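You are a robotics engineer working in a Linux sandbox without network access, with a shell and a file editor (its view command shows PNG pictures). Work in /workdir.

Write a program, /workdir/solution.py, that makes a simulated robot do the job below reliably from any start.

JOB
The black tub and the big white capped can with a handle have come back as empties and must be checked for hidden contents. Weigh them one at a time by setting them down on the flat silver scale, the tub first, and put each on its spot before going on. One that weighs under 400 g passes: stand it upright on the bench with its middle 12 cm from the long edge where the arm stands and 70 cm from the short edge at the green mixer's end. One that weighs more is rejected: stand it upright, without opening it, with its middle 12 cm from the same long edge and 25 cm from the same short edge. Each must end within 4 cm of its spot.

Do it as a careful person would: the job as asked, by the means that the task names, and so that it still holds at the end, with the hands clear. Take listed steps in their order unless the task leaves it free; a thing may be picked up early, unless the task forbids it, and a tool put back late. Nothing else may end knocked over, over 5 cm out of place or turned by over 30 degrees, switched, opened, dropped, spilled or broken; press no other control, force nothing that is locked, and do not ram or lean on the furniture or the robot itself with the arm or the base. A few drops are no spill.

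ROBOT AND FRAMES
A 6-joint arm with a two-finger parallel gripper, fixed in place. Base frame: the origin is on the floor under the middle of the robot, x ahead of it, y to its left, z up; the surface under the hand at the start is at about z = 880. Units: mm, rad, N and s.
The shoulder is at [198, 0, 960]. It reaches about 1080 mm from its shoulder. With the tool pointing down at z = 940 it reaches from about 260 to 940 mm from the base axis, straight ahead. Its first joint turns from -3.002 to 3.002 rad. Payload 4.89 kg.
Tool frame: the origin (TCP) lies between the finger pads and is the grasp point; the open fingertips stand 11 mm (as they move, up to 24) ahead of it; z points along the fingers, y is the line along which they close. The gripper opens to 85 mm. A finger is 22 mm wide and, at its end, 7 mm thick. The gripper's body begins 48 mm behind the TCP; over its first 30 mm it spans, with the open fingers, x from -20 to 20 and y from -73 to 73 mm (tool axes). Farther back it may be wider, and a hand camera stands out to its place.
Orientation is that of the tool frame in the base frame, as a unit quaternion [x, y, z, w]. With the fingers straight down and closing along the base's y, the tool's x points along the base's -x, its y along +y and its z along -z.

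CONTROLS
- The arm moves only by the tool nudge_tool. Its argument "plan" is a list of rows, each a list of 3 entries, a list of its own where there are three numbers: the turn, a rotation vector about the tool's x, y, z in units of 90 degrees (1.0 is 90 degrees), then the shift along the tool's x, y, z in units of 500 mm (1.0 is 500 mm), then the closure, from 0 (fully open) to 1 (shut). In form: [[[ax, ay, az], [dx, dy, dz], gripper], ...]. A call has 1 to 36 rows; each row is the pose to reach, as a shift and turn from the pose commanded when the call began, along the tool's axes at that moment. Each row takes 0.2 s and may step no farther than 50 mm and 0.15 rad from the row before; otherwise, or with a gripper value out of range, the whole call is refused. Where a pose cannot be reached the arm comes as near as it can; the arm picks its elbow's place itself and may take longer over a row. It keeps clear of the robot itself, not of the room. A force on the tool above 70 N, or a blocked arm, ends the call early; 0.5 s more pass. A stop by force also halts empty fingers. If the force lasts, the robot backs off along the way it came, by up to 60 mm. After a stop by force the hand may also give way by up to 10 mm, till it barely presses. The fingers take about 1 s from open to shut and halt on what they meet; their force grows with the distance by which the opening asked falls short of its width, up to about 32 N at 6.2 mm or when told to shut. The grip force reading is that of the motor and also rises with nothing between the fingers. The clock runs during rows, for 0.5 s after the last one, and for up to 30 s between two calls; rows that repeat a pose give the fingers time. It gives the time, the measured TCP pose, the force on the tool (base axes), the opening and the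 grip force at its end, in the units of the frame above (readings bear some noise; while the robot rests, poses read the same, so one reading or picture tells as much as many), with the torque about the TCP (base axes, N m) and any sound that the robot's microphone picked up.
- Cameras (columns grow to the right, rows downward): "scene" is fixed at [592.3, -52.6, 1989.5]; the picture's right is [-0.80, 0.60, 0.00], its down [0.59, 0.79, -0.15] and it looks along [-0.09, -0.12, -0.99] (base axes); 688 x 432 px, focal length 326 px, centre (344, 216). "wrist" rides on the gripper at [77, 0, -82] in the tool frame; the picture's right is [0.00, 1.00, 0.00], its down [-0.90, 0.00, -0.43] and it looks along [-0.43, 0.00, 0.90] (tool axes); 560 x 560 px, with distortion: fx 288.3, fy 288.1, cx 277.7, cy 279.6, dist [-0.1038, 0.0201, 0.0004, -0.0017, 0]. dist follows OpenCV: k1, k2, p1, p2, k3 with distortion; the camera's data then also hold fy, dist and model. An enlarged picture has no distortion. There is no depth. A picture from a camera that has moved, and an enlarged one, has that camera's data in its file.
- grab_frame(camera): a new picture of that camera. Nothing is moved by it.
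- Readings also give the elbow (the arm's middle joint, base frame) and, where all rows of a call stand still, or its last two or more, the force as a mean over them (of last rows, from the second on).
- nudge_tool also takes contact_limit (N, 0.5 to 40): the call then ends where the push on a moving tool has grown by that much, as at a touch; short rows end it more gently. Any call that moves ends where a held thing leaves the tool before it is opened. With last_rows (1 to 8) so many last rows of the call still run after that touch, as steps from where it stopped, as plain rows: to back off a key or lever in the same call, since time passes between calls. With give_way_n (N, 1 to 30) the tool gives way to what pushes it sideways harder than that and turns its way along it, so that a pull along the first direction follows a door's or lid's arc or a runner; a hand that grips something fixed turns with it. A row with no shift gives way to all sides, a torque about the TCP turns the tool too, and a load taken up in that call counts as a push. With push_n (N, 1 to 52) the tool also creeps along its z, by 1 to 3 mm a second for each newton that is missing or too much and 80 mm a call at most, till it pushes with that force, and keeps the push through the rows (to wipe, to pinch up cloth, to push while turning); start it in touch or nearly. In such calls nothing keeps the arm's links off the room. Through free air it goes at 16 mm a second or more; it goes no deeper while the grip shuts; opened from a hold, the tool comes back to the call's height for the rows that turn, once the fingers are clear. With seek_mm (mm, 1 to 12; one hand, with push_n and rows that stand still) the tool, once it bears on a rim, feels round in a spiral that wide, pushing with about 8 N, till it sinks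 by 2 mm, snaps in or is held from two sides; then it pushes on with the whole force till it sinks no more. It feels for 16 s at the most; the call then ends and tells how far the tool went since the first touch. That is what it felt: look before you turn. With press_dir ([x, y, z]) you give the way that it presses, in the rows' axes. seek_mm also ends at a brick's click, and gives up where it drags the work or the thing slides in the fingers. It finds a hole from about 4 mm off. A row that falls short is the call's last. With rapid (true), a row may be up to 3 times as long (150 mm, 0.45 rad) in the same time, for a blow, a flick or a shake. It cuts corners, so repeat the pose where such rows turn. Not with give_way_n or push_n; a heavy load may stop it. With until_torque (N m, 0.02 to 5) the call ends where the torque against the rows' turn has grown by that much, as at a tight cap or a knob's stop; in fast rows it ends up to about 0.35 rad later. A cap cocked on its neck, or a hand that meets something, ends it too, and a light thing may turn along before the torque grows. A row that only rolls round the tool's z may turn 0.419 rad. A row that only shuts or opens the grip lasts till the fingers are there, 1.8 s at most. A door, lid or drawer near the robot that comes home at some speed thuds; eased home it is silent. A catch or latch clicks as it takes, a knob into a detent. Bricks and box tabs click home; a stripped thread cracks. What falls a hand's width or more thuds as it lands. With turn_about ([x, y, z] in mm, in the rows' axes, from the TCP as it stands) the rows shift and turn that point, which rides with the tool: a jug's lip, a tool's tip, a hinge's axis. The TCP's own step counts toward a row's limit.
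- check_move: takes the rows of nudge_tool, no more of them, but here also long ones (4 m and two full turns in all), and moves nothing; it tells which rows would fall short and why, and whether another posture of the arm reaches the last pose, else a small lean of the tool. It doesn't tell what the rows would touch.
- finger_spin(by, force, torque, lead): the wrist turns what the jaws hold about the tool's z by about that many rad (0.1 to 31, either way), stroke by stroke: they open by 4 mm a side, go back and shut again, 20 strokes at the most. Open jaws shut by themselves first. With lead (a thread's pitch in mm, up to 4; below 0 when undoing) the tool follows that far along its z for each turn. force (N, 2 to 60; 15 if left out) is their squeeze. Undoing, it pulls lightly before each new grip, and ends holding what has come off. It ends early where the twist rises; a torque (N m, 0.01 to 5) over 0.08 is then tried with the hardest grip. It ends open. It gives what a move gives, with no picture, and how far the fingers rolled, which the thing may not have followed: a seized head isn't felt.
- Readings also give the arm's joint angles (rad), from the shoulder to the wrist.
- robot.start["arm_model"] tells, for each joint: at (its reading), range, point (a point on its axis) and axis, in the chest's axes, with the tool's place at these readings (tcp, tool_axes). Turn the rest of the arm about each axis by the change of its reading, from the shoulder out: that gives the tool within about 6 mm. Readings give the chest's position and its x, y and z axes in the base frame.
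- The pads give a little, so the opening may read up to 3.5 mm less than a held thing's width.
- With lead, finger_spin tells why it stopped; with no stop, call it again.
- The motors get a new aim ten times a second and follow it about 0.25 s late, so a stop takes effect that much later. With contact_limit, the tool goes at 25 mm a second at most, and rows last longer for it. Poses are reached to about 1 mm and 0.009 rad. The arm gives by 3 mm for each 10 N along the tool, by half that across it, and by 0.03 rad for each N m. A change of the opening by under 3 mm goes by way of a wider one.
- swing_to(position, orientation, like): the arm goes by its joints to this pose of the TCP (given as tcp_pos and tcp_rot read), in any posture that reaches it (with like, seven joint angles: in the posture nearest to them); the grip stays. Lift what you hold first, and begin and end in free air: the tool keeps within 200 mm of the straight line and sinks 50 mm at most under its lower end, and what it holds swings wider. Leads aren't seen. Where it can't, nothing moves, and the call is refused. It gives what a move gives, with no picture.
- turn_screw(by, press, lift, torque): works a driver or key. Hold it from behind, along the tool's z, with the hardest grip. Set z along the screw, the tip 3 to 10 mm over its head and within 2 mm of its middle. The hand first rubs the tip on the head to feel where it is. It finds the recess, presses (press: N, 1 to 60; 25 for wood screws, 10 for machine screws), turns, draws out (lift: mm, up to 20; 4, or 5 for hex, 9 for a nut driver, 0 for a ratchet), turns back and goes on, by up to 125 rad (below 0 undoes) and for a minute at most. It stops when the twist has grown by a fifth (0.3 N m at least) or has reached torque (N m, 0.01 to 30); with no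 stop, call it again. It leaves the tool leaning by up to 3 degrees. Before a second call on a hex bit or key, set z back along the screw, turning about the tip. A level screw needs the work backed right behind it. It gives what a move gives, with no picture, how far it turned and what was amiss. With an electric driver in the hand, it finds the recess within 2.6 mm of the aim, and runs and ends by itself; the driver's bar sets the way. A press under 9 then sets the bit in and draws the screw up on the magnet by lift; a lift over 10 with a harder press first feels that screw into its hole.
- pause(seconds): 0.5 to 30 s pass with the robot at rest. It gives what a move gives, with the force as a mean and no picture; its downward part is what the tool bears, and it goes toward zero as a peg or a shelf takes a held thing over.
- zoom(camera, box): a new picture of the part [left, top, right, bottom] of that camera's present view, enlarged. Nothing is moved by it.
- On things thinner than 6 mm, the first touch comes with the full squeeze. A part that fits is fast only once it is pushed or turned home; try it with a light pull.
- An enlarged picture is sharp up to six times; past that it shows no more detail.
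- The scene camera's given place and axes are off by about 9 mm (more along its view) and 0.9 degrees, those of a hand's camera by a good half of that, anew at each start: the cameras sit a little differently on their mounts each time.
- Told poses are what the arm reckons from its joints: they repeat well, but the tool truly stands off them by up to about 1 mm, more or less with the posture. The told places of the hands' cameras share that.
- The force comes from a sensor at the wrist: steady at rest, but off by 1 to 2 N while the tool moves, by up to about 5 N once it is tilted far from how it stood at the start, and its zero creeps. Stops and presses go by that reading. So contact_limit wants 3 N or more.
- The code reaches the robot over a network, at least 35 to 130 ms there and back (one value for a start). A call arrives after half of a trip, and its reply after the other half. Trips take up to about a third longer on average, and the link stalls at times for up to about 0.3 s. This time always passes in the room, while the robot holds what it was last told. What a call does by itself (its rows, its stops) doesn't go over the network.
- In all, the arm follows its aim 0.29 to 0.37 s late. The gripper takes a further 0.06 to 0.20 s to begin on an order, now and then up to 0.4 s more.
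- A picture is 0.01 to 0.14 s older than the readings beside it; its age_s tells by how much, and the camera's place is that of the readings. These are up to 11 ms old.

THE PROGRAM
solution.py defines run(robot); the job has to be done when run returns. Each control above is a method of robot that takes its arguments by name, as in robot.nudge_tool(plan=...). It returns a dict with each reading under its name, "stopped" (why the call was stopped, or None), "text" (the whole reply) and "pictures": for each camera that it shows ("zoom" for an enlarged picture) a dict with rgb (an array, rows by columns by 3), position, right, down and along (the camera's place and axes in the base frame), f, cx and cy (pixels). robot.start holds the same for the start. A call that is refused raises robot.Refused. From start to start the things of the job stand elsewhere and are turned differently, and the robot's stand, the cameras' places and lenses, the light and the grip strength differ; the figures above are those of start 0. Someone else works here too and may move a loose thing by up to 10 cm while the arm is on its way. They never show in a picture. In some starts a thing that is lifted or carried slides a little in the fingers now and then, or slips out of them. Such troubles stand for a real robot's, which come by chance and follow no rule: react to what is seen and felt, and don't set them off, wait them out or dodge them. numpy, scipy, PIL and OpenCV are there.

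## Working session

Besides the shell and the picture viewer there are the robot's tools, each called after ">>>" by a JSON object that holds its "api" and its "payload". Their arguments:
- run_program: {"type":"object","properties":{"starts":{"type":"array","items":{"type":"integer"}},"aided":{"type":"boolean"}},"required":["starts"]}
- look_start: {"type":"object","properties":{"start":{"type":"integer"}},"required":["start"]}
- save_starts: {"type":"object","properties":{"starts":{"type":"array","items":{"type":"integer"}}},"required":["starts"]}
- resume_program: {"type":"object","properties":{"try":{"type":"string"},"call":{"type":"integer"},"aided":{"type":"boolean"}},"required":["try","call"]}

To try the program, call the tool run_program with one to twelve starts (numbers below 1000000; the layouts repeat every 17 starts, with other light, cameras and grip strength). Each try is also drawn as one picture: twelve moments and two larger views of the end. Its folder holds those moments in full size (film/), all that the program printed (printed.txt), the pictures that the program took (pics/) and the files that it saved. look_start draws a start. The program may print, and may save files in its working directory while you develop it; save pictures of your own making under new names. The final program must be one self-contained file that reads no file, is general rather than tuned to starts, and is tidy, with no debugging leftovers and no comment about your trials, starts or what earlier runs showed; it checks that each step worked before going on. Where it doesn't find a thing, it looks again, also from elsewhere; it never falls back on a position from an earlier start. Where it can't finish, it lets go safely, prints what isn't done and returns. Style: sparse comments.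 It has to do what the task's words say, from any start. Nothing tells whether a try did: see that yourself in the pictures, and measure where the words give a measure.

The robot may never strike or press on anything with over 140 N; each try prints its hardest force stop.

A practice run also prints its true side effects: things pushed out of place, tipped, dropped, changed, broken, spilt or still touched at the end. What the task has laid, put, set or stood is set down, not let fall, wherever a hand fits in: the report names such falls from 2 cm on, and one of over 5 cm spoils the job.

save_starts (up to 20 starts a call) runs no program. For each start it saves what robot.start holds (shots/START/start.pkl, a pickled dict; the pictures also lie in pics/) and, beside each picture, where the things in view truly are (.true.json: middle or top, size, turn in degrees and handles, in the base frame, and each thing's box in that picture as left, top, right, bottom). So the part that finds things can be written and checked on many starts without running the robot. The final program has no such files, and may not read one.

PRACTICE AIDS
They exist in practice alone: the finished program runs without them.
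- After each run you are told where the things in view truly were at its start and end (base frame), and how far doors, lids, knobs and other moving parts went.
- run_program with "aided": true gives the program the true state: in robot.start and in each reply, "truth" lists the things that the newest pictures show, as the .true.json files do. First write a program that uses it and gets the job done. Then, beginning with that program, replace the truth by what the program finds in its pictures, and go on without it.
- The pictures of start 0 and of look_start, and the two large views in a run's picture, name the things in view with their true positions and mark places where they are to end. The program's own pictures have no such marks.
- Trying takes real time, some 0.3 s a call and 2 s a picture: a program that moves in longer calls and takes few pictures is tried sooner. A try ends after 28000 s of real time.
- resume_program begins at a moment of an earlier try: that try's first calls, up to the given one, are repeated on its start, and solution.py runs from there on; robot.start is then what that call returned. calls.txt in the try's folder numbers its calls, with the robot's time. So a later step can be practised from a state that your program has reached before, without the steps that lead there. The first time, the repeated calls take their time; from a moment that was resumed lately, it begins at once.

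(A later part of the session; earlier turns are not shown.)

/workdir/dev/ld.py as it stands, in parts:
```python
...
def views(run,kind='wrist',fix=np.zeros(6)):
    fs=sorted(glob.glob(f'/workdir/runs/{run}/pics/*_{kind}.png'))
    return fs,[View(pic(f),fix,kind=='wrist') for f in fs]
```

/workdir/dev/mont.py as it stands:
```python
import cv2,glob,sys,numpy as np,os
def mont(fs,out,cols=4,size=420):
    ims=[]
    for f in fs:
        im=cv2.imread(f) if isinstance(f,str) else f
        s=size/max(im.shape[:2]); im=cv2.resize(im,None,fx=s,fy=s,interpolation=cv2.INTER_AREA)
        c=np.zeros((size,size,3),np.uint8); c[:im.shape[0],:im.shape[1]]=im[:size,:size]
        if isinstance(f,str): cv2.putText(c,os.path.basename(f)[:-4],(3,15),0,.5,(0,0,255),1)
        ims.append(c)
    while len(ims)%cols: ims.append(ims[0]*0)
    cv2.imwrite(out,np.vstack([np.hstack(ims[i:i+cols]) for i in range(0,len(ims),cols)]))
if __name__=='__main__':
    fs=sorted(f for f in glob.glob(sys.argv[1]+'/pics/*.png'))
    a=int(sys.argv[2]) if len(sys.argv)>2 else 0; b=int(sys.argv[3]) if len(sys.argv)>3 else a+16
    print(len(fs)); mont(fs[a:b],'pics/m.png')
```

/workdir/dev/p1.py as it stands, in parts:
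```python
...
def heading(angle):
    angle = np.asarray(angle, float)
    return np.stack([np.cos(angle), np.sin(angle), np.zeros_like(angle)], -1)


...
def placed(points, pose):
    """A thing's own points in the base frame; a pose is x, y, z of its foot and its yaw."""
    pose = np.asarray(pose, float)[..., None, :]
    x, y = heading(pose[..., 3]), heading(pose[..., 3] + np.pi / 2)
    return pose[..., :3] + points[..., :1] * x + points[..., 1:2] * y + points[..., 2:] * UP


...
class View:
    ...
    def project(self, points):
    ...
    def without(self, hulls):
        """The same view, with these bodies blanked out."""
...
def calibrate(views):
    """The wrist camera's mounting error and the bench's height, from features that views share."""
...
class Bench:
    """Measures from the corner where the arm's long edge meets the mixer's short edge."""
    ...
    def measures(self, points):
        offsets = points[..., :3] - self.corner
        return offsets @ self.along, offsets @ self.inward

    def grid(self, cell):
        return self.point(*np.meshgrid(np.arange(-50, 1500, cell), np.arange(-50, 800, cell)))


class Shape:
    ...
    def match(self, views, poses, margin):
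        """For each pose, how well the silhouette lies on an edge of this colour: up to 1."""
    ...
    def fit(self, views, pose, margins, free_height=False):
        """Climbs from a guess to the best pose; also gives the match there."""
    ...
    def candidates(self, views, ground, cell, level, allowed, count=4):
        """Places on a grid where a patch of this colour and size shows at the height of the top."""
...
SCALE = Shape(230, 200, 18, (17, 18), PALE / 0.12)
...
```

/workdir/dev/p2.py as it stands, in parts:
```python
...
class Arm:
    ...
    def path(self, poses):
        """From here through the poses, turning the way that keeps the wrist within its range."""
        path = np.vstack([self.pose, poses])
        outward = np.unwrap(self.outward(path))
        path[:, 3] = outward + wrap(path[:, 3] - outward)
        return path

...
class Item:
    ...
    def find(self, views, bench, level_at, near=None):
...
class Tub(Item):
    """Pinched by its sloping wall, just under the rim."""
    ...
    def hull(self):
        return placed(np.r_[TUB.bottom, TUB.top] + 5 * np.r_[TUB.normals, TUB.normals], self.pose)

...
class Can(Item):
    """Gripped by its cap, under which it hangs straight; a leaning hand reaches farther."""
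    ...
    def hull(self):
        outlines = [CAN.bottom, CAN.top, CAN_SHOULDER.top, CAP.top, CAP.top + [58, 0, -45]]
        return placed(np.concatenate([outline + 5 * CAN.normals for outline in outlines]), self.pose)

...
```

```bash
cd /workdir && cat dev/p3.py dev/dbg.py dev/ld.py dev/err.py dev/sub.py; ls runs
```

```text
class Job:
    # Where the hand goes to look: degrees from the bench's inward direction toward the mixer,
    # distance from the arm's base, height, the camera's turn from outward, and its lean back.
    WIDE_LOOKS = [(0, 450, 1390, 0, 15), (-30, 450, 1390, 0, 8), (0, 640, 1290, 0, -6), (32, 500, 1380, 0, 5)]
    MIXER_END_LOOKS = [(56, 560, 1330, 30, -20), (47, 600, 1300, -47, 0)]
    MIDDLE_LOOKS = [(27, 600, 1300, 5, 3), (20, 560, 1300, 70, 0), (-10, 560, 1300, -80, 5)]

    def __init__(self, robot):
        self.robot, self.arm = robot, Arm(robot)
        self.items = [Tub(), Can()]
        self.spots = {}
        self.inward, self.side = 0.0, 1
        self.bench = self.scale = self.taken = self.unknown = None

    def tour(self, looks, shift=0):
        views = []
        for angle, distance, height, turn, lean in looks:
            outward = self.inward + self.side * np.radians(angle + shift)
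            x, y, _ = self.arm.shoulder + distance * heading(outward)
            angles = [outward + self.side * np.radians(turn), np.radians(lean), 0]
            if any(self.arm.travel(np.r_[x, y, z, angles]) for z in (height, 1280)):
                views.append(self.arm.look())
            else:  # dbg
                note("skipped look", angle, distance, self.arm.pose.round(1))  # dbg
        return views

    def full_tour(self, shift=0):
        return self.tour(sorted(self.WIDE_LOOKS + self.MIXER_END_LOOKS + self.MIDDLE_LOOKS), shift)

    def get_bearings(self):
        """Finds the bench's edges and all that stands on it."""
        base = np.r_[self.arm.shoulder[:2], BENCH_Z]
        span = np.arange(-700, 701, 10.0)
        pictures = self.robot.start["pictures"]
        firsts = View(pictures["scene"]), View(pictures["wrist"], shows_gripper=True)
        self.inward = max((find_edge([view], base, np.radians(np.arange(-180, 180, 2)), np.arange(60, 620, 8.0), span, 48)
                           for view in firsts), key=lambda edge: edge[2])[0]
        views = []
        for shift in (0, -15, 15):
            views += self.tour(self.WIDE_LOOKS, shift)
            side = mixer_side(views, base + 250 * heading(self.inward), self.inward)
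            if side:
                break
        else:
            raise Unfinished("the green mixer is not to be seen")
        self.side = side
        end_views = self.tour(self.MIXER_END_LOOKS)
        views += end_views + self.tour(self.MIDDLE_LOOKS)
        self.arm.mount_error, height = calibrate(views)
        if abs(height - BENCH_Z) > 7:
            base[2] = height

        angles = self.inward + np.radians(np.arange(-5, 5.1, 0.25))
        self.inward, offset, contrast = find_edge(views, base, angles, np.arange(100, 600, 2.0), span, 10)
        note("mount", self.arm.mount_error[:3].round(1), round(height, 1), "long", round(np.degrees(self.inward), 2), offset, round(contrast, 2))  # dbg
        if contrast < 0.06:
            raise Unfinished("the bench's long edge is not to be seen")
        front, along = base + offset * heading(self.inward), self.inward - side * np.pi / 2
        self.bench = Bench(front - 800 * heading(along), along, self.inward)
        self.find_things(views)

        for shift in (0, 8, -8):
            end_views += self.tour(self.MIXER_END_LOOKS, shift) if shift else []
            bare = [view.without([item.hull() for item in self.items]) for view in end_views] or views
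            _, offset, contrast = find_edge(bare, front + 120 * heading(self.inward), [along],
                                            np.arange(-1200, -400, 2.0), np.arange(-110, 111, 4.0), 16)
            note("short", offset, round(contrast, 2), (front + offset * heading(along)).round())  # dbg
            if contrast > 0.2:
                break
        else:
            raise Unfinished("the bench's short edge is not to be seen")
        self.bench = Bench(front + offset * heading(along), along, self.inward)
        self.map_bench(views)

    def find_things(self, views):
        """Adds views from elsewhere while something is missing."""
        for shift in (0, -10, 10):
            views += self.full_tour(shift) if shift else []
            missing = [item.name for item in self.items if not item.find(views, self.bench, self.level_at)]
            if not missing:
                scale = find_scale([view.without([item.hull() for item in self.items]) for view in views], self.bench)
                if scale is not None:
                    self.scale = scale
                    note("things", *[i.pose.round(1) for i in self.items], self.scale.round(2))  # dbg
                    return
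                missing = ["scale"]
            note("missing", missing)  # dbg
        raise Unfinished(f"the {missing[0]} is not to be found standing on the bench")

    def map_bench(self, views):
        ground = self.bench.grid(CELL)
        hulls = [item.hull() for item in self.items] + [placed(SCALE.top + 8 * SCALE.normals, self.scale)]
        taken, unknown = floor_plan([view.without(hulls) for view in views], ground)
        known = (np.minimum(*self.bench.measures(ground)) < 20) | (SCALE.distance(ground, self.scale) < 16)
        for item in self.items:
            known |= item.body.distance(ground, item.pose) < 16
        self.taken, self.unknown = taken & ~known, unknown & ~known

    def survey(self):
        views = self.full_tour()
        self.find_things(views)
        self.map_bench(views)

    def level_at(self, pose):
        on_scale = self.scale is not None and SCALE.distance(pose[:3], self.scale) < 0
        return self.bench.corner[2] + on_scale * SCALE_TOP

    def other(self, item):
        return self.items[1 - self.items.index(item)]

    def locate(self, item):
        """Looks from two sides at where the item was last, and failing that everywhere."""
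        for _ in range(2):
            top = item.pose[:3] + item.marker.heights[1] * UP
            height = max(TRAVEL_Z, top[2] + 150)
            views = []
            for turn in (-0.6, 0.6, 0, -1.3, 1.3):
                if len(views) < 2 and self.arm.face(top, self.arm.outward(top) + turn, height):
                    views.append(self.arm.look())
            if views and item.find(views, self.bench, self.level_at, near=item.pose):
                pose, match = item.marker.fit(views, item.pose, (6, 3, 2), free_height=True)
                note("located", item.name, item.pose.round(1), "free", (pose - item.pose)[:3].round(1), round(match, 2), len(views))  # dbg
                if 6 < abs(pose[2] - item.pose[2]) < SCALE_TOP and SCALE.distance(pose[:3], self.scale) < 90:
                    item.pose = pose  # astride the scale's edge
                return
            note("lost", item.name)  # dbg
            self.survey()

    def room(self, item):
        """For each cell of the bench, the distance to what the item must not touch."""
        ground, other = self.bench.grid(CELL), self.other(item)
        taken = self.taken & (item.body.distance(ground, item.pose) > 10)
        room = CELL * (ndimage.distance_transform_edt(~taken) - ndimage.distance_transform_edt(taken)) + 6
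        return np.float32(np.minimum(room, other.body.distance(ground, other.pose)))

    def route(self, item, goal):
        """The item's poses on a low way round the other things, lifted high only where there is none."""
        cell, other = 3 * CELL, self.other(item)
        ground, room = self.bench.grid(CELL)[::3, ::3], self.room(item)[::3, ::3]
        yaws = item.pose[3] + np.radians([0] if item.body.round else np.arange(0, 180, 15))
        around = self.bench.point(*np.meshgrid(*[np.arange(-14, 15) * cell] * 2))
        footprints = [np.uint8(item.body.distance(around, np.r_[self.bench.corner, yaw]) < 2) for yaw in yaws]
        clearance = np.array([cv2.erode(room, footprint) for footprint in footprints])
        between = np.float32(other.body.distance(ground, other.pose))
        cost = 1 + 15 * np.exp(-np.maximum(clearance, -30) / 15)
        cost += 300 * (np.array([cv2.erode(between, footprint) for footprint in footprints]) < 3)
        cost += 30 * np.array([cv2.filter2D(np.float32(self.unknown[::3, ::3]), -1, f / f.sum()) for f in footprints])
        cost += np.maximum(0, 100 - np.minimum(*self.bench.measures(ground))) / 4

        start, end = (np.unravel_index(apart(ground, p).argmin(), room.shape) for p in (item.pose, goal))
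        final_cost = 60 * cost[(slice(None), *end)]
        if SCALE.distance(goal, self.scale) < 0:
            final_cost += 300 * np.cos(yaws - self.scale[3]) ** 2  # broadside to the display
        turns, rows, columns = cheapest_path(cost, start, end, final_cost, cell)
        tight = clearance[turns, rows, columns]
        note("route", len(turns), "tightest", tight.min().round(), "at ends", tight[[0, -1]].round())  # dbg
        if tight[-1] < -8:
            raise Unfinished(f"something stands where the {item.name} has to go")
        poses = np.c_[ground[rows, columns], np.unwrap(yaws[turns], period=np.pi)]
        poses = np.vstack([item.pose, ndimage.gaussian_filter1d(poses, 2, axis=0, mode="nearest"), np.r_[goal, poses[-1, 3]]])
        blocked = ndimage.binary_dilation(np.r_[False, tight < min(-8, tight[0] - 4), False], iterations=4)
        poses[:, 2] = self.bench.corner[2] + np.where(blocked, HIGH_CARRY, LOW_CARRY)
        dump_route(self, item, poses)  # dbg
        return np.vstack([item.pose, poses, np.r_[goal[:2], self.level_at(goal), poses[-1, 3]]])

    def choose_grip(self, item, route):
        """The hand's poses along the route, for the most comfortable grip that reaches all of it."""
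        arm, other = self.arm, self.other(item)
        room, ground = self.room(item)[::4, ::4], self.bench.grid(CELL)[::4, ::4]
        progress = np.r_[0, np.linspace(0, 1, len(route) - 2), 1]

        def key_poses(hands):
            between = hands[np.linspace(1, len(hands) - 2, 14).round().astype(int)]
            return np.vstack([backed(hands[0], HOVER), hands[0], between, hands[-1], backed(hands[-1], RETREAT)])

        def discomfort(hands):
            poses = key_poses(hands)
            wrist = wrap(poses[:, 3] - arm.outward(poses))
            cost = 20 * np.mean(wrist ** 2) + 150 * abs(hands[0, 4]) + 15 * abs(hands[-1, 3] - hands[0, 3])
            cost += 300 * max(0, np.abs(wrist).max() - 2.1) + 3 * max(0, arm.stretch(poses).max() - EASY_REACH)
            cost += 2 * max(0, 350 - apart(poses, arm.shoulder).min())
            if item.marker.heights[1] < HIGH_CARRY:
                ends = hands[[0, -1]]
                fingers = [end[:3] + side * 50 * heading(end[3] + np.pi / 2) for end in ends for side in (-1, 1)]
                cost += sum(3 * max(0, 30 - room.flat[apart(ground, finger).argmin()]) for finger in fingers)
                cost += 4 * max(0, 140 - other.body.distance(poses[:, :3], other.pose).min())
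            return cost

        options = [item.hand(route, bearing + route[:, 3] - route[0, 3] + twist * progress, style)
                   for bearing in np.radians(np.arange(0, 360, 15)) for twist in item.twists for style in item.styles]
        for hands in sorted(options, key=discomfort)[:40]:
            if arm.reaches(np.vstack([arm.approach(backed(hands[0], HOVER)), key_poses(hands)[1:]])):
                note("grip", np.degrees(hands[0, 3:]).round(), "to", np.degrees(hands[-1, 3]).round(), "cost", round(discomfort(hands)))  # dbg
                return hands
            note("grip out of reach")  # dbg
        raise Unfinished(f"the arm can't reach all the way with the {item.name}")

    def reach_for(self, item, grasp):
        """Closes in, looking again at each stage; tells whether the fingers are now around it."""
        arm, expected = self.arm, item.pose.copy()
        if not arm.travel(backed(grasp, HOVER)):
            return False
        for distance in (40, 0):
            pose, match = item.marker.fit([arm.look()], item.pose, (8, 4, 2))
            note(" see", (pose - expected)[:2].round(1), round(match, 2))  # dbg
            if match < GOOD_MATCH or apart(pose, expected) > 15:
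                return False
            item.pose = pose
            target = backed(grasp + np.r_[(pose - expected)[:3], 0, 0, 0], distance)
            if not arm.follow([target], step=8, contact_limit=8):
                note(" touched", arm.reading["stopped"], (arm.pose - target).round(1))  # dbg
                return False
        return True

    def carry(self, item, route, hands):
        """Grips, lifts, carries and sets down; whatever happens, the item ends up standing."""
        arm = self.arm
        empty = arm.load()
        arm.grip(1.0)
        note(" gap", arm.reading["finger_gap"], arm.reading["finger_force"], "dz", round(arm.pose[2] - hands[0, 2], 1))  # dbg
        if not item.gap[0] < arm.reading["finger_gap"] < item.gap[1]:
            return
        grip_height, weight = arm.pose[2] - item.pose[2], 0.0
        if arm.follow([np.r_[arm.pose[:2], hands[1, 2], arm.pose[3:]]], step=8):
            weight = arm.load() - empty
            note(" weight", round(weight, 2), arm.reading["wrist_torque"])  # dbg
            dump_look(self)  # dbg
            if weight > 0.4:
                item.felt = weight * 1000 / 9.81
                arm.follow(hands[2:-1], step=20, turn=0.08)
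        item.pose = route[1 + apart(hands[1:-1], arm.pose).argmin()].copy()
        item.pose[2] = self.level_at(item.pose)
        note(" carried", arm.reading["stopped"], (arm.pose - hands[-2]).round(1)[:3], arm.reading["finger_gap"], arm.reading["ft_force"], arm.reading["wrist_torque"])  # dbg
        if "left the tool" in (arm.reading["stopped"] or ""):
            return
        dump_look(self)  # dbg
        depth = arm.pose[2] - item.pose[2] - grip_height
        if not arm.lower(depth + 12, 3 + weight / 5):
            note(" no touch")  # dbg
            return
        for _ in range(4):
            borne = arm.load() - empty
            note(" touch at", round(arm.pose[2] - item.pose[2] - grip_height, 1), "bears", round(borne, 1))  # dbg
            if borne < 2:
                break
            arm.follow([arm.pose - [0, 0, 0.3 * borne + 0.3, 0, 0, 0]], step=1)

    def let_go(self):
        self.arm.grip(0.0)
        self.arm.follow([backed(self.arm.pose, RETREAT)], step=15)

    def make_way(self, item, goal):
        """Moves the other item aside if it stands where this one has to go."""
        other = self.other(item)
        needed = np.linalg.norm(item.body.top[:, :2], axis=1).max()
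        if other.body.distance(goal, other.pose) > needed + 5:
            return
        if other in self.spots:
            raise Unfinished(f"the {other.name} already stands where the {item.name} has to go")
        ground = self.bench.grid(CELL)
        free = np.minimum.reduce([self.room(other), SCALE.distance(ground, self.scale), apart(ground, goal) - needed - 60,
                                  np.minimum(*self.bench.measures(ground)) + 10]) > 115
        if not free.any():
            raise Unfinished(f"the {other.name} is in the way and there is no room for it")
        self.bring(other, ground[free][apart(ground[free], other.pose).argmin()], 30)

    def bring(self, item, goal, tolerance):
        self.locate(item)
        for _ in range(8):
            if apart(item.pose, goal) < tolerance:
                return
            self.make_way(item, goal)
            route = self.route(item, goal)
            hands = self.choose_grip(item, route)
            if self.reach_for(item, hands[0]):
                self.carry(item, route, hands)
            self.let_go()
            self.locate(item)
        if apart(item.pose, goal) >= tolerance:
            raise Unfinished(f"the {item.name} could not be brought to its place")

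    def read_scale(self):
        """A reading that two pictures agree on."""
        display, readings = display_grid(self.scale, 4.0, 10), []
        for turn in (0, 0.4, -0.4, 0.8, -0.8):
            if self.arm.face(display.mean(axis=(0, 1)), self.scale[3] + turn, TRAVEL_Z + 20):
                for _ in range(2):
                    grams = read_display(self.arm.look_closely(display), self.scale)
                    note("display", grams)  # dbg
                    if grams is not None and any(abs(grams - earlier) <= 2 for earlier in readings):
                        return grams
                    readings += [] if grams is None else [grams]
        return None

    def weigh(self, item):
        zero = self.read_scale()
        for _ in range(3):
            if zero is None:
                break
            self.bring(item, placed(np.array([[PAN_OFFSET, 0, SCALE_TOP]]), self.scale)[0], 15)
            shown = self.read_scale()
            if shown is not None and abs(shown - zero - item.felt) < 100 + 0.25 * item.felt:
                return shown - zero
            self.survey()
        raise Unfinished(f"the scale gave no trustworthy weight for the {item.name}")

    def do(self):
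        self.get_bearings()
        for item in self.items:
            if self.spots:
                self.survey()
            grams = self.weigh(item)
            passed = grams < LIMIT_GRAMS
            print(f"The {item.name} weighs {grams} g: {'passed' if passed else 'rejected'}.")
            spot = self.bench.point(*(PASS_SPOT if passed else REJECT_SPOT))
            self.bring(item, spot, 15)
            self.spots[item] = spot
        for item, spot in self.spots.items():
            self.bring(item, spot, 22)

    def withdraw(self):
        """Leaves the hand open and well above everything."""
        if self.arm.closure:
            self.arm.lower(HIGH_CARRY + 10, 4)
            self.let_go()
        self.arm.follow(self.arm.approach(self.arm.pose)[:1])


def run(robot):
    job = Job(robot)
    try:
        job.do()
        print("Both are weighed and stand on their spots.")
    except (Unfinished, robot.Refused) as trouble:
        left = [item.name for item in job.items if item not in job.spots]
        print(f"Not finished: {trouble}. Not on its spot: {', '.join(left) or 'unchecked'}.")
    job.withdraw()


NOTES = []
def note(*a):
    with np.printoptions(suppress=True, precision=2, linewidth=200):
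        NOTES.append(" ".join(str(x) for x in a))
    open("notes.txt", "w").write("\n".join(NOTES) + "\n")
COUNT = [0]
def dump_route(job, item, poses):
    g = job.bench.grid(CELL)
    im = np.full(g.shape, 255, np.uint8)
    im[job.unknown] = (200, 200, 120); im[job.taken] = (60, 60, 60)
    im[np.abs(SCALE.distance(g, job.scale)) < 2] = (0, 150, 0)
    for i in job.items: im[i.body.distance(g, i.pose) < 0] = (255, 120, 120)
    for p in poses[::4]:
        a, b = job.bench.measures(placed(item.body.top, p))
        cv2.polylines(im, [np.int32(np.c_[a + 50, b + 50] / CELL)], True, (0, 0, 255) if p[2] < 1000 else (255, 0, 255), 1)
    COUNT[0] += 1
    cv2.imwrite("route%02d.png" % COUNT[0], im[:, ::-1])
def dump_look(job):
    job.arm.look()
_run = run
def run(robot):
    import traceback
    try:
        _run(robot)
    except Exception:
        note(traceback.format_exc()); raise
import json,glob,cv2,numpy as np,sys
sys.path.insert(0,'/workdir'); sys.path.insert(0,'/workdir/dev')
from solution import *
from mont import mont
def pic(f):
    p=json.load(open(f[:-4]+'.json')); p['rgb']=cv2.imread(f)[...,::-1].copy(); return p
def views(run,kind='wrist',fix=np.zeros(6)):
    fs=sorted(glob.glob(f'/workdir/runs/{run}/pics/*_{kind}.png'))
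    return fs,[View(pic(f),fix,kind=='wrist') for f in fs]
import sys,numpy as np
# usage: err.py "strip_x strip_y tub_x tub_y can_x can_y" ...
u=np.array([1,1])/2**.5; v=np.array([1,-1])/2**.5
for a in sys.argv[1:]:
    n=np.array(a.split(),float); s=n[:2]
    print('tub %.0f can %.0f'%(np.linalg.norm(n[2:4]-(s+130*u-10*v)),np.linalg.norm(n[4:6]-(s+580*u-10*v))),end=' | ')
def sub(f,a,b):
    f='/workdir/dev/'+f
    s=open(f).read(); assert s.count(a)==1,(f,a,s.count(a)); open(f,'w').write(s.replace(a,b))
002_start1
003_start13
004_start13
005_start13
006_start1
006_start13
006_start7
008_start0
008_start1
008_start11
008_start12
008_start15
008_start16
008_start2
008_start3
008_start4
008_start5
008_start7
008_start9
009_start1
010_start1
011_start1
012_start1
013_start1
013_start16
013_start7
014_start0
014_start12
014_start13
014_start15
014_start2
014_start3
014_start4
014_start5
```

```bash
cd /workdir && for s in 2 5 15 0 4; do echo "=== $s"; cat runs/014_start$s/notes.txt | cut -c1-170 | head -70; done; ls runs/014_start2
```

```text
=== 2
mount [-2.8 -2.4 -4.8] 880.5 long -45.0 237.0 0.25
things [ 121.1 -545.7  880.     0. ] [573.6 -39.7 880.    0.5] [ 519.5  -477.47  880.      5.5 ]
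short -707.0 0.47 [728. 332. 880.]
display 0
display 0
located tub [ 123.2 -543.4  880.     0. ] free [ 0.7 -1.6 -2.4] 0.67 2
route 70 tightest 37.0 at ends [37. 48.]
grip [-60.   0.  -7.] to -60.0 cost 2
 see [-0.4 -1.4] 0.65
 see [-0.4 -1.4] 0.6
 gap 5.3 40.0 dz 0.7
 weight 1.5 [0.03, -0.06, -0.01]
 carried None [-1.  -0.5  1.5] 5.9 [-3.6, 3.2, 3.2] [0.11, 0.3, -0.37]
 touch at 20.9 bears -0.5
located tub [ 515.4 -474.9  898.     0. ] free [  8.1  -4.2 -18.3] 0.76 2
route 4 tightest 48.0 at ends [53. 48.]
grip [-60.   0.  -7.] to -60.0 cost 2
 see [2.8 9.2] 0.4
 see [0.6 9.8] 0.41
 gap 4.8 39.1 dz 0.3
 weight 1.1 [0.12, -0.03, 0.0]
 carried None [-0.1 -0.3 -0.1] 4.5 [0.2, 0.1, -0.9] [-0.01, -0.06, 0.02]
 touch at 18.8 bears 0.7
located tub [ 528.7 -486.   898.     0. ] free [ 0.6 -0.3 -5.8] 0.7 2
display None
display None
display None
display None
display None
display None
display None
display None
display None
display None
things [ 528.1 -483.7  898.     0. ] [573.2 -40.  880.    0.5] [ 658.54 -605.18  880.      2.44]
located tub [ 529.3 -487.5  880.     0. ] free [-0.3  1.1 12.8] 0.69 2
route 22 tightest 26.0 at ends [26. 69.]
grip [300.   0.   7.] to 300.0 cost 0
 see [-3.2 -0.8] 0.62
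 see [-4.8  1.4] 0.52
 gap 3.1 36.9 dz 2.5
 weight 1.7 [-0.03, 0.06, 0.02]
 carried None [0.3 0.2 0.4] 3.6 [-1.1, 0.3, 0.6] [0.02, -0.21, 0.06]
 touch at 16.5 bears -1.2
located tub [ 642.  -585.5  898.     0. ] free [ 0.3 -1.2 -0.2] 0.66 2
missing ['scale']
  check 24 [  99.2 -448.3 1390.    -1.5] row 14, 15, 16, 17, 18, 19, 20, 21, 22, 23, 24 (row 14: the arm would meet the robot's body; short by 58.0 mm an
  check 24 [  99.2 -448.3 1280.    -1.5] row 14, 15, 16, 17, 18, 19, 20, 21, 22, 23, 24 (row 14: the arm would meet the robot's body; short by 95.0 mm an
skipped look -30 450 [ 610.3  106.  1330.2    0.7   -0.3    0. ]
missing ['scale']
things [ 639.4 -583.   898.     0. ] [573.2 -40.  880.    0.5] [ 636.57 -607.91  880.      0.89]
located tub [ 641.7 -586.1  898.     0. ] free [ 0.9 -1.  -1.3] 0.63 2
missing ['scale']
  check 24 [  99.2 -448.3 1390.    -1.5] row 14, 15, 16, 17, 18, 19, 20, 21, 22, 23, 24 (row 14: the arm would meet the robot's body; short by 55.0 mm an
  check 24 [  99.2 -448.3 1280.    -1.5] row 14, 15, 16, 17, 18, 19, 20, 21, 22, 23, 24 (row 14: the arm would meet the robot's body; short by 94.0 mm an
skipped look -30 450 [ 610.2  106.4 1329.9    0.7   -0.4   -0. ]
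missing ['scale']
things [ 639.1 -583.   898.     0. ] [573.2 -40.3 880.    0.5] [ 637.47 -607.51  880.      0.89]
=== 5
mount [ 2.   0.3 -9.5] 879.9 long -45.0 239.0 0.23
things [ 168.7 -408.2  880.     0. ] [625.   25.4 880.    0.5] [ 597.98 -555.26  880.      5.5 ]
short -709.0 0.34 [730. 333. 880.]
display 0
display 0
  check 24 [ 138.4 -382.1 1240.    -0.7] row 11, 12, 13, 14, 15, 16, 17, 18, 19, 20, 21, 22, 23, 24 (row 11: the arm would meet the robot's body; short b
  check 24 [  92.9 -343.  1240.    -0.7] row 10, 11, 12, 13, 14, 15, 16, 17, 18, 19, 20, 21, 22, 23, 24 (row 10: the arm would meet the robot's body; sho
  check 24 [  47.5 -303.8 1240.    -0.7] row 9, 10, 11, 12, 13, 14, 15, 16, 17, 18, 19, 20, 21, 22, 23, 24 (row 9: the arm would meet the robot's body; s
  check 24 [   2.  -264.7 1240.    -0.7] row 9, 10, 11, 12, 13, 14, 15, 16, 17, 18, 19, 20, 21, 22, 23, 24 (row 9: the arm would meet the robot's body; s
  check 24 [ -43.5 -225.5 1240.    -0.7] row 9, 10, 11, 12, 13, 14, 15, 16, 17, 18, 19, 20, 21, 22, 23, 24 (row 9: the arm would meet the robot's body; s
  check 24 [ -88.9 -186.4 1240.    -0.7] row 9, 10, 11, 12, 13, 14, 15, 16, 17, 18, 19, 20, 21, 22, 23, 24 (row 9: the arm would meet the robot's body; s
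  check 24 [ 158.4 -369.6 1240.    -1.3] row 13, 14, 15, 16, 17, 18, 19, 20, 21, 22, 23, 24 (row 13: the arm would meet the robot's body; short by 2.0 mm
  check 24 [ 143.  -311.6 1240.    -1.3] row 11, 12, 13, 14, 15, 16, 17, 18, 19, 20, 21, 22, 23, 24 (row 11: the arm would meet the robot's body; short b
  check 24 [ 127.6 -253.6 1240.    -1.3] row 10, 11, 12, 13, 14, 15, 16, 17, 18, 19, 20, 21, 22, 23, 24 (row 10: the arm would meet the robot's body; sho
  check 24 [ 112.2 -195.6 1240.    -1.3] row 9, 10, 11, 12, 13, 14, 15, 16, 17, 18, 19, 20, 21, 22, 23, 24 (row 9: the arm would meet the robot's body; s
  check 24 [  96.8 -137.6 1240.    -1.3] row 9, 10, 11, 12, 13, 14, 15, 16, 17, 18, 19, 20, 21, 22, 23, 24 (row 9: the arm would meet the robot's body; s
  check 24 [  81.3  -79.6 1240.    -1.3] row 9, 10, 11, 12, 13, 14, 15, 16, 17, 18, 19, 20, 21, 22, 23, 24 (row 9: the arm would meet the robot's body; s
located tub [ 168.3 -407.7  880.     0. ] free [-0.4 -0.4  0.7] 0.79 2
route 68 tightest 23.0 at ends [23. 64.]
  check 20 [ 538.1 -609.9 1031.6   -1. ] row 2 (row 2: the arm would meet the robot's body; short by 52.0 mm and 0.628 rad; another posture of the arm re
grip out of reach
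  check 20 [ 632.4 -486.9 1031.6   -0.3] row 2 (row 2: the arm would meet the robot's body; short by 3.0 mm and 0.105 rad; another posture of the arm rea
grip out of reach
grip [-60.   0.  -7.] to -15.0 cost 13
 see [-0.8 -1.2] 0.78
 see [-0.8 -1.6] 0.73
 gap 5.5 21.0 dz 0.9
 weight 1.8 [0.09, -0.09, -0.03]
 carried None [0.  0.6 2.4] 7.1 [-3.5, 3.0, 3.0] [-0.1, 0.13, -0.35]
 touch at 21.3 bears -0.8
lost tub
things [ 567.7 -540.7  898.     0. ] [624.6  25.3 880.    0.5] [ 712.51 -667.39  880.      2.49]
located tub [ 573.8 -547.7  880.     0. ] free [ 0.4 -0.6  0.9] 0.77 2
route 6 tightest 21.0 at ends [38. 21.]
grip [-15.   0.  -7.] to -15.0 cost 4
 see [ 1. -1.] 0.73
 see [ 1.4 -1.2] 0.69
 gap 2.8 18.3 dz 1.0
 weight 1.6 [0.05, -0.1, 0.01]
 carried None [ 0.2 -0.4 -0.2] 2.8 [-0.6, 0.5, -1.4] [0.02, -0.13, 0.01]
 touch at 20.5 bears -0.4
located tub [ 597.4 -558.7  880.     0. ] free [-0.3  0.2  4.6] 0.5 2
route 3 tightest 21.0 at ends [24. 21.]
grip [315.   0.   7.] to 315.0 cost 0
 see [ 0.8 -1. ] 0.54
 see [0.6 0.4] 0.53
 gap 4.4 20.1 dz 2.0
 weight 1.3 [-0.02, 0.03, 0.0]
 carried None [-0.1  0.  -0.1] 3.9 [-0.2, -0.3, -1.6] [-0.03, 0.06, 0.02]
 touch at 5.5 bears -0.1
located tub [ 602.9 -567.8  880.     0. ] free [0.1 0.2 3.6] 0.48 2
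missing ['tub']
  check 24 [  99.3 -448.1 1390.    -1.5] row 15, 16, 17, 18, 19, 20, 21, 22, 23, 24 (row 15: the arm would meet the robot's body; short by 86.0 mm and 0.
  check 24 [  99.3 -448.1 1280.    -1.5] row 14, 15, 16, 17, 18, 19, 20, 21, 22, 23, 24 (row 14: the arm would meet the robot's body; short by 97.0 mm an
skipped look -30 450 [ 610.   106.7 1330.5    0.7   -0.4    0. ]
missing ['tub']
missing ['tub']
=== 15
mount [ 6.9 -4.5 -1.9] 879.3 long -45.0 237.0 0.24
things [ 178.3 -440.9  880.     0. ] [512.8 -77.9 880.    4.5] [ 631.76 -518.67  880.      5.49]
short -759.0 0.43 [764. 369. 880.]
display 0
display 0
  check 24 [ 147.9 -414.8 1240.    -0.7] row 15, 16, 17, 18, 19, 20, 21, 22, 23, 24 (row 15: the arm would meet the robot's body; short by 7.0 mm and 0.1
  check 24 [ 102.4 -375.8 1240.    -0.7] row 12, 13, 14, 15, 16, 17, 18, 19, 20, 21, 22, 23, 24 (row 12: the arm would meet the robot's body; short by 4.
  check 24 [  56.9 -336.7 1240.    -0.7] row 11, 12, 13, 14, 15, 16, 17, 18, 19, 20, 21, 22, 23, 24 (row 11: the arm would meet the robot's body; short b
  check 24 [  11.3 -297.6 1240.    -0.7] row 11, 12, 13, 14, 15, 16, 17, 18, 19, 20, 21, 22, 23, 24 (row 11: the arm would meet the robot's body; short b
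  check 24 [ -34.2 -258.6 1240.    -0.7] row 10, 11, 12, 13, 14, 15, 16, 17, 18, 19, 20, 21, 22, 23, 24 (row 10: the arm would meet the robot's body; sho
  check 24 [ -79.8 -219.5 1240.    -0.7] row 10, 11, 12, 13, 14, 15, 16, 17, 18, 19, 20, 21, 22, 23, 24 (row 10: the arm would meet the robot's body; sho
located tub [ 178.4 -440.7  880.     0. ] free [ 0.  -0.8 -0.2] 0.77 2
route 76 tightest 56.0 at ends [56. 61.]
  check 20 [ 571.8 -573.4 1031.6   -1. ] row 2 (row 2: the arm would meet the robot's body; short by 92.0 mm and 0.262 rad; another posture of the arm re
grip out of reach
  check 20 [ 563.4 -553.1 1031.6   -1.3] row 2 (row 2: the arm would meet the robot's body; short by 87.0 mm and 0.122 rad; another posture of the arm re
grip out of reach
  check 20 [ 560.6 -531.4 1031.6   -1.6] row 2 (row 2: the arm would meet the robot's body; short by 78.0 mm and 0.279 rad; another posture of the arm re
grip out of reach
grip [330.   0.   7.] to 330.0 cost 13
  check 24 [ 134.1 -517.3 1053.3   -0.5] row 11, 12, 13, 14, 15, 16 (row 11: the arm would meet the robot's body; short by 14.0 mm and 0.087 rad; another
  check 24 [ 148.  -414.7 1240.    -0.7] row 15, 16, 17, 18, 19, 20, 21, 22, 23, 24 (row 15: the arm would meet the robot's body; short by 6.0 mm and 0.1
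  check 24 [ 102.4 -375.6 1240.    -0.7] row 12, 13, 14, 15, 16, 17, 18, 19, 20, 21, 22, 23, 24 (row 12: the arm would meet the robot's body; short by 3.
  check 24 [  56.9 -336.6 1240.    -0.7] row 11, 12, 13, 14, 15, 16, 17, 18, 19, 20, 21, 22, 23, 24 (row 11: the arm would meet the robot's body; short b
  check 24 [  11.3 -297.5 1240.    -0.7] row 11, 12, 13, 14, 15, 16, 17, 18, 19, 20, 21, 22, 23, 24 (row 11: the arm would meet the robot's body; short b
  check 24 [ -34.2 -258.4 1240.    -0.7] row 11, 12, 13, 14, 15, 16, 17, 18, 19, 20, 21, 22, 23, 24 (row 11: the arm would meet the robot's body; short b
  check 24 [ -79.7 -219.4 1240.    -0.7] row 10, 11, 12, 13, 14, 15, 16, 17, 18, 19, 20, 21, 22, 23, 24 (row 10: the arm would meet the robot's body; sho
located tub [ 178.4 -440.7  880.     0. ] free [ 0.  -0.4  0.2] 0.77 2
route 76 tightest 56.0 at ends [56. 61.]
  check 20 [ 571.8 -573.4 1031.6   -1. ] row 2 (row 2: the arm would meet the robot's body; short by 90.0 mm and 0.262 rad; another posture of the arm re
grip out of reach
  check 20 [ 563.4 -553.1 1031.6   -1.3] row 2 (row 2: the arm would meet the robot's body; short by 84.0 mm and 0.14 rad; another posture of the arm rea
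grip out of reach
  check 20 [ 560.6 -531.4 1031.6   -1.6] row 2 (row 2: the arm would meet the robot's body; short by 77.0 mm and 0.262 rad; another posture of the arm re
grip out of reach
grip [330.   0.   7.] to 330.0 cost 13
  check 24 [ 134.1 -517.3 1053.3   -0.5] row 11, 12, 13, 14, 15, 16 (row 11: the arm would meet the robot's body; short by 9.0 mm and 0.07 rad; another p
  check 24 [ 148.  -414.7 1240.    -0.7] row 15, 16, 17, 18, 19, 20, 21, 22, 23, 24 (row 15: the arm would meet the robot's body; short by 7.0 mm and 0.1
  check 24 [ 102.4 -375.6 1240.    -0.7] row 12, 13, 14, 15, 16, 17, 18, 19, 20, 21, 22, 23, 24 (row 12: the arm would meet the robot's body; short by 4.
  check 24 [  56.9 -336.6 1240.    -0.7] row 11, 12, 13, 14, 15, 16, 17, 18, 19, 20, 21, 22, 23, 24 (row 11: the arm would meet the robot's body; short b
  check 24 [  11.3 -297.5 1240.    -0.7] row 11, 12, 13, 14, 15, 16, 17, 18, 19, 20, 21, 22, 23, 24 (row 11: the arm would meet the robot's body; short b
  check 24 [ -34.2 -258.4 1240.    -0.7] row 10, 11, 12, 13, 14, 15, 16, 17, 18, 19, 20, 21, 22, 23, 24 (row 10: the arm would meet the robot's body; sho
  check 24 [ -79.7 -219.4 1240.    -0.7] row 10, 11, 12, 13, 14, 15, 16, 17, 18, 19, 20, 21, 22, 23, 24 (row 10: the arm would meet the robot's body; sho
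located tub [ 178.4 -440.7  880.     0. ] free [ 0.  -1.  -0.4] 0.77 2
route 76 tightest 56.0 at ends [56. 61.]
  check 20 [ 571.8 -573.4 1031.6   -1. ] row 2 (row 2: the arm would meet the robot's body; short by 90.0 mm and 0.262 rad; another posture of the arm re
grip out of reach
  check 20 [ 563.4 -553.1 1031.6   -1.3] row 2 (row 2: the arm would meet the robot's body; short by 85.0 mm and 0.122 rad; another posture of the arm re
grip out of reach
  check 20 [ 560.6 -531.4 1031.6   -1.6] row 2 (row 2: the arm would meet the robot's body; short by 76.0 mm and 0.244 rad; another posture of the arm re
grip out of reach
grip [330.   0.   7.] to 330.0 cost 13
  check 24 [ 134.1 -517.3 1053.3   -0.5] row 11, 12, 13, 14, 15, 16 (row 11: the arm would meet the robot's body; short by 9.0 mm and 0.07 rad; another p
  check 24 [ 148.  -414.7 1240.    -0.7] row 15, 16, 17, 18, 19, 20, 21, 22, 23, 24 (row 15: the arm would meet the robot's body; short by 7.0 mm and 0.1
  check 24 [ 102.4 -375.6 1240.    -0.7] row 12, 13, 14, 15, 16, 17, 18, 19, 20, 21, 22, 23, 24 (row 12: the arm would meet the robot's body; short by 4.
  check 24 [  56.9 -336.6 1240.    -0.7] row 11, 12, 13, 14, 15, 16, 17, 18, 19, 20, 21, 22, 23, 24 (row 11: the arm would meet the robot's body; short b
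  check 24 [  11.3 -297.5 1240.    -0.7] row 11, 12, 13, 14, 15, 16, 17, 18, 19, 20, 21, 22, 23, 24 (row 11: the arm would meet the robot's body; short b
  check 24 [ -34.2 -258.4 1240.    -0.7] row 10, 11, 12, 13, 14, 15, 16, 17, 18, 19, 20, 21, 22, 23, 24 (row 10: the arm would meet the robot's body; sho
  check 24 [ -79.7 -219.4 1240.    -0.7] row 10, 11, 12, 13, 14, 15, 16, 17, 18, 19, 20, 21, 22, 23, 24 (row 10: the arm would meet the robot's body; sho
located tub [ 178.4 -440.7  880.     0. ] free [ 0.  -0.8 -0.6] 0.77 2
route 76 tightest 56.0 at ends [56. 61.]
  check 20 [ 571.8 -573.4 1031.6   -1. ] row 2 (row 2: the arm would meet the robot's body; short by 91.0 mm and 0.262 rad; another posture of the arm re
grip out of reach
  check 20 [ 563.4 -553.1 1031.6   -1.3] row 2 (row 2: the arm would meet the robot's body; short by 86.0 mm and 0.122 rad; another posture of the arm re
grip out of reach
  check 20 [ 560.6 -531.4 1031.6   -1.6] row 2 (row 2: the arm would meet the robot's body; short by 78.0 mm and 0.262 rad; another posture of the arm re
grip out of reach
grip [330.   0.   7.] to 330.0 cost 13
  check 24 [ 134.1 -517.3 1053.3   -0.5] row 11, 12, 13, 14, 15, 16 (row 11: the arm would meet the robot's body; short by 14.0 mm and 0.087 rad; another
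  check 24 [ 148.  -414.7 1240.    -0.7] row 14, 15, 16, 17, 18, 19, 20, 21, 22, 23, 24 (row 14: the arm would meet the robot's body; short by 3.0 mm and
=== 0
mount [2.5 1.  5.5] 881.6 long -45.0 287.0 0.23
missing ['scale']
  check 24 [  99.3 -448.3 1390.    -1.5] row 15, 16, 17, 18, 19, 20, 21, 22, 23, 24 (row 15: the arm would meet the robot's body; short by 4.0 mm and 0.0
  check 24 [  99.3 -448.3 1280.    -1.5] row 16, 17, 18, 19, 20, 21, 22, 23, 24 (row 16: the arm would meet the robot's body; short by 33.0 mm and 0.105 
skipped look -30 450 [ 389.5 -453.8 1299.8   -2.3    0.1   -0. ]
missing ['scale']
things [ 344.5 -262.   880.     0. ] [746.8  12.8 880.    4.8] [ 707.   -525.01  880.      5.5 ]
short -807.0 0.43 [834. 368. 880.]
display 0
display 0
located tub [ 342.5 -260.4  880.     0. ] free [ 0.4 -0.3  0.3] 0.79 2
route 62 tightest 36.0 at ends [36. 66.]
grip [300.   0.   7.] to 300.0 cost 1
 see [0.  0.4] 0.78
 see [ 0.4 -0.4] 0.76
 gap 4.8 29.8 dz 1.3
 weight 1.5 [-0.02, 0.23, 0.01]
 carried None [-0.3 -0.  -0.3] 4.8 [-0.7, -0.2, -2.2] [-0.02, -0.03, 0.01]
 touch at 2.3 bears -1.1
located tub [ 717.2 -536.5  898.     0. ] free [ 0.5 -1.5 -0.7] 0.55 2
display 140
display 140
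located tub [ 717.2 -538.6  898.     0. ] free [-0.   1.3  0.4] 0.54 2
route 59 tightest 66.0 at ends [ 66. 119.]
grip [ 0.  0. -7.] to 0.0 cost 5
 see [-1.8  2. ] 0.75
 see [-1.   2.6] 0.74
 gap 5.1 30.4 dz 0.7
 weight 2.0 [-0.01, -0.01, 0.01]
 carried None [ 0.1 -0.7 -0.1] 5.1 [0.1, 0.6, -1.2] [0.01, 0.02, 0.01]
 touch at 1.5 bears -0.6
located tub [ 421.5 -211.6  880.     0. ] free [ 0.  -0.1  0.6] 0.79 2
missing ['scale']
  check 24 [  99.3 -448.3 1390.    -1.5] row 14, 15, 16, 17, 18, 19, 20, 21, 22, 23, 24 (row 14: the arm would meet the robot's body; short by 75.0 mm an
  check 24 [  99.3 -448.3 1280.    -1.5] row 14, 15, 16, 17, 18, 19, 20, 21, 22, 23, 24 (row 14: the arm would meet the robot's body; short by 97.0 mm an
skipped look -30 450 [ 609.7  107.1 1330.4    0.7   -0.3    0. ]
missing ['scale']
things [ 421.5 -213.7  880.     0. ] [746.6  12.9 880.    4.8] [ 707.23 -525.42  880.      5.5 ]
display 0
display 0
located can [745.7  12.3 880.    4.8] free [ 1.5  0.  -3. ] 0.67 2
route 66 tightest 66.0 at ends [119.  66.]
grip [345. -30.   0.] to 300.0 cost 92
 see [0.8 0.2] 0.71
 see [ 1.4 -0.4] 0.73
 gap 47.2 31.1 dz 0.4
 weight 16.3 [-0.18, -0.16, -0.04]
 carried None [-0.1  0.3 -0.9] 47.2 [-0.8, 1.5, -15.8] [-0.26, -0.06, -0.01]
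 touch at 0.5 bears 12.2
 touch at 0.3 bears 2.8
 touch at 0.3 bears 2.0
 touch at 0.2 bears -2.0
located can [ 719.1 -537.4  898.     4. ] free [-0.9  0.9  1.5] 0.67 2
display 1590
display 1590
located can [ 719.1 -537.1  898.     3.9] free [-0.5  0.6  0.9] 0.67 2
route 75 tightest 66.0 at ends [ 66. 135.]
grip [300. -30.   0.] to 360.0 cost 95
 see [-0.2  0. ] 0.69
 see [-0.4 -0.4] 0.71
 gap 47.2 31.5 dz 0.2
 weight 14.6 [-0.16, 0.1, -0.04]
 carried None [-0.4  0.5 -1.5] 47.2 [-0.1, 0.4, -16.9] [-0.06, -0.09, -0.01]
 touch at 0.6 bears 13.7
 touch at 0.5 bears 3.5
 touch at 0.4 bears 1.9
located can [740.3 105.3 880.    5. ] free [ 1.1  0.3 -2.5] 0.66 2
located tub [ 421.5 -211.6  880.     0. ] free [ 0.  -0.3  0.4] 0.79 2
located can [740.3 105.3 880.    5. ] free [ 1.1  0.3 -2.5] 0.66 2
=== 4
mount [ 1.9  3.7 11.2] 880.2 long -45.0 237.0 0.22
things [ 358.1 -346.2  880.     0. ] [538.7  14.3 880.    3.5] [ 667.11 -482.42  880.      5.5 ]
short -809.0 0.42 [800. 405. 880.]
display 0
display 0
located tub [ 358.3 -347.1  880.     0. ] free [-0.4  0.   1.4] 0.71 2
route 56 tightest 26.0 at ends [26. 68.]
grip [-30.   0.  -7.] to -30.0 cost 0
 see [-0.8 -0. ] 0.75
 see [ 0.  -0.8] 0.75
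 gap 3.7 25.7 dz 0.7
 weight 0.3 [0.03, 0.0, 0.0]
 carried None [-322.2  147.    -0.3] 3.0 [0.0, -0.3, 0.1] [0.03, 0.0, 0.0]
 touch at 34.7 bears -0.5
located tub [ 362.3 -352.   880.     0. ] free [-0.7 -0.6  0.7] 0.71 2
route 56 tightest 20.0 at ends [20. 68.]
grip [-30.   0.  -7.] to -30.0 cost 0
 see [-0.8 -0.8] 0.75
 see [-0.2 -1.2] 0.75
 gap 3.0 25.9 dz 0.2
 weight 2.0 [0.14, -0.08, 0.0]
 carried None [0.6 0.3 0.9] 3.0 [0.0, 0.6, -0.9] [0.02, -0.05, 0.01]
 touch at 2.3 bears -0.1
located tub [ 680.5 -490.8  898.     0. ] free [ 0.1 -0.4  1.4] 0.73 2
display 140
display 140
located tub [ 680.5 -491.4  898.     0. ] free [ 0.4 -0.4  0.9] 0.73 2
route 58 tightest 61.0 at ends [76. 66.]
grip [315.   0.   7.] to 315.0 cost 0
 see [ 0.4 -0.4] 0.79
 see [ 0.8 -0.8] 0.78
 gap 5.2 27.7 dz 0.2
 weight 2.1 [-0.07, 0.22, -0.02]
 carried None [-0.6  0.   0.4] 4.8 [0.8, -0.6, -1.6] [0.04, 0.18, 0.02]
 touch at 1.3 bears 0.6
located tub [ 385.6 -173.8  880.     0. ] free [-0.6  0.3  1.1] 0.79 2
  check 24 [ 176.5 -434.6 1390.    -1.3] row 12, 13, 14, 15, 16, 17, 18, 19, 20, 21, 22, 23, 24 (row 12: the arm would meet the robot's body; short by 35
things [ 386.9 -174.8  880.     0. ] [539.   14.5 880.    3.6] [ 667.43 -482.8   880.      5.5 ]
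display 0
display 0
located can [538.9  13.4 880.    3.5] free [ 0.7  0.  -1.7] 0.67 2
route 72 tightest 48.0 at ends [71. 56.]
grip [315. -22.   0.] to 345.0 cost 69
 see [ 0.  -0.4] 0.74
 see [ 0.6 -1.2] 0.76
 gap 47.7 30.3 dz 1.0
 weight 16.2 [0.02, 0.11, -0.05]
 carried None [-1.2 -0.5 -0.2] 47.7 [1.2, -0.1, -17.0] [0.0, 0.14, -0.02]
 touch at 1.1 bears 16.2
 touch at 0.7 bears 3.6
 touch at 0.6 bears -0.4
located can [ 676.6 -497.8  898.     4.2] free [0.3 0.  0.4] 0.68 2
display 1590
display 1590
located can [ 677.2 -497.8  898.     4.2] free [0.1 0.3 0. ] 0.69 2
route 88 tightest 42.0 at ends [52. 90.]
grip [330. -22.   0.] to 360.0 cost 67
 see [ 0.  -0.2] 0.73
 see [ 0.4 -0.4] 0.75
 gap 46.6 29.5 dz 0.3
 weight 16.3 [-0.03, 0.12, -0.04]
 carried None [ 0.3 -0.1 -1.8] 47.4 [1.0, 0.2, -11.2] [0.15, 0.14, -0.04]
 touch at 28.9 bears 0.7
located can [708.4 124.3 880.    4.6] free [ 0.8  0.  -2.3] 0.66 2
route 3 tightest 97.0 at ends [100. 100.]
grip [15.  0.  0.] to 15.0 cost 0
 see [-0.8 -0.4] 0.68
 see [-0.8 -0. ] 0.71
 gap 47.7 29.6 dz 0.2
 weight 16.4 [0.02, 0.05, -0.03]
calls.txt
film
film.png
notes.txt
pics
printed.txt
route01.png
route02.png
route03.png
solution.py
```

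```bash
cd /workdir && ls runs/014_start0/pics | head -60; head -60 runs/014_start0/calls.txt | cut -c1-150; cat runs/014_start0/printed.txt | cut -c1-300
```

```text
000_scene.json
000_scene.png
000_wrist.json
000_wrist.png
003_wrist.json
003_wrist.png
007_wrist.json
007_wrist.png
010_wrist.json
010_wrist.png
014_wrist.json
014_wrist.png
017_wrist.json
017_wrist.png
021_wrist.json
021_wrist.png
024_wrist.json
024_wrist.png
028_wrist.json
028_wrist.png
033_wrist.json
033_wrist.png
039_wrist.json
039_wrist.png
042_wrist.json
042_wrist.png
046_wrist.json
046_wrist.png
050_wrist.json
050_wrist.png
053_wrist.json
053_wrist.png
057_wrist.json
057_wrist.png
060_wrist.json
060_wrist.png
064_wrist.json
064_wrist.png
068_wrist.json
068_wrist.png
071_wrist.json
071_wrist.png
075_wrist.json
075_wrist.png
078_wrist.json
078_wrist.png
082_wrist.json
082_wrist.png
085_wrist.json
085_wrist.png
089_wrist.json
089_wrist.png
092_wrist.json
092_wrist.png
096_wrist.json
096_wrist.png
100_wrist.json
100_wrist.png
101_zoom.json
101_zoom.png
1 0.6 s check_move
2 3.5 s nudge_tool
3 3.5 s grab_frame
4 3.6 s check_move
5 6.2 s nudge_tool
6 6.3 s grab_frame
7 6.3 s check_move
8 9.8 s nudge_tool
9 9.8 s grab_frame
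10 9.9 s check_move
11 13.3 s nudge_tool
12 13.4 s grab_frame
13 13.4 s check_move
14 16.9 s nudge_tool
15 16.9 s grab_frame
16 17.0 s check_move
17 21.9 s nudge_tool
18 21.9 s grab_frame
19 21.9 s check_move
20 24.4 s nudge_tool
21 24.4 s grab_frame
22 24.5 s check_move
23 28.0 s nudge_tool
24 28.0 s grab_frame
25 28.1 s check_move
26 32.9 s nudge_tool
27 37.8 s nudge_tool
28 37.8 s grab_frame
29 41.6 s check_move
30 41.7 s check_move
31 41.7 s check_move
32 43.4 s nudge_tool
33 43.4 s grab_frame
34 43.5 s check_move
35 48.3 s nudge_tool
36 48.4 s grab_frame
37 48.4 s check_move
38 50.9 s nudge_tool
39 50.9 s grab_frame
40 51.0 s check_move
41 55.8 s nudge_tool
42 55.9 s grab_frame
43 55.9 s check_move
44 59.4 s nudge_tool
45 59.4 s grab_frame
46 59.5 s check_move
47 61.3 s nudge_tool
48 61.4 s grab_frame
49 61.4 s check_move
50 63.7 s nudge_tool
51 63.7 s grab_frame
52 63.8 s check_move
53 68.6 s nudge_tool
54 68.6 s grab_frame
55 70.3 s check_move
56 75.5 s nudge_tool
57 75.6 s grab_frame
58 75.6 s check_move
59 79.1 s nudge_tool
60 79.1 s grab_frame
The tub weighs 140 g: passed.
The can weighs 1590 g: rejected.
Both are weighed and stand on their spots.
```

```bash
cd /workdir && cat > dev/t_scale.py <<'E'
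import sys; sys.path.insert(0,'dev')
from ld import *
fs,vs=views('014_start0')
vs=vs[1:10]
me,h=calibrate(vs)
inward=np.radians(-45); base=np.r_[198,0,880.]
front=base+287*heading(inward); along=inward-np.pi/2
bench=Bench(front-807*heading(along),along,inward)
items=[Tub(),Can()]
for i in items: i.find(vs,bench,lambda p:880.); print(i.pose)
ws=[v.without([i.hull() for i in items]) for v in vs]
ground=bench.grid(6)
for g in SCALE.candidates(ws,ground,6,880,bench.measures(ground)[1]>0):
    turned=g+np.radians(np.arange(0,180,10))[:,None]*[0,0,0,1]
    print(g.round(),SCALE.fit(ws,turned[SCALE.match(ws,turned,20).argmax()],(20,8,3)))
true=np.array([707,-525,880,5.5])
print(SCALE.fit(ws,true,(8,3)))
ims=[]
for v in vs:
    im=v.rgb[...,::-1].copy()
    cv2.polylines(im,[np.int32(v.project(placed(SCALE.top,true)))],True,(0,0,255),1)
    print(SCALE.match([v],true[None],3).round(2),end=' ')
    ims.append(im)
cv2.imwrite('/tmp/m.png',np.vstack([np.hstack([cv2.resize(i,(420,420)) for i in ims[k:k+3]]) for k in (0,3,6)]))
E
python3 dev/t_scale.py
```

```text
[ 344.00663761 -262.22950904  880.            0.        ]
[746.62958083  12.89949494 880.           4.85201532]
[ 683. -520.  880.    0.] (array([ 670.87525189, -511.23059095,  880.        ,    1.75427459]), np.float64(0.1414127494715437))
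[ 255. -754.  880.    0.] (array([ 258.66854249, -739.87582874,  880.        ,    2.32780878]), np.float64(0.24316503690636676))
[ 454. -928.  880.    0.] (array([ 468.57265479, -936.32409692,  880.        ,    1.9468187 ]), np.float64(0.12829920450846355))
[899. 290. 880.   0.] (array([900.04992694, 319.11378029, 880.        ,   2.22793795]), np.float64(0.1271192844097431))
(array([ 707.1       , -525.1       ,  880.        ,    5.50086957]), np.float64(0.6277771846165564))
[0.62] [0.38] [0.64] [0.64] [0.] [0.15] [0.64] [0.73] [0.66] 
```

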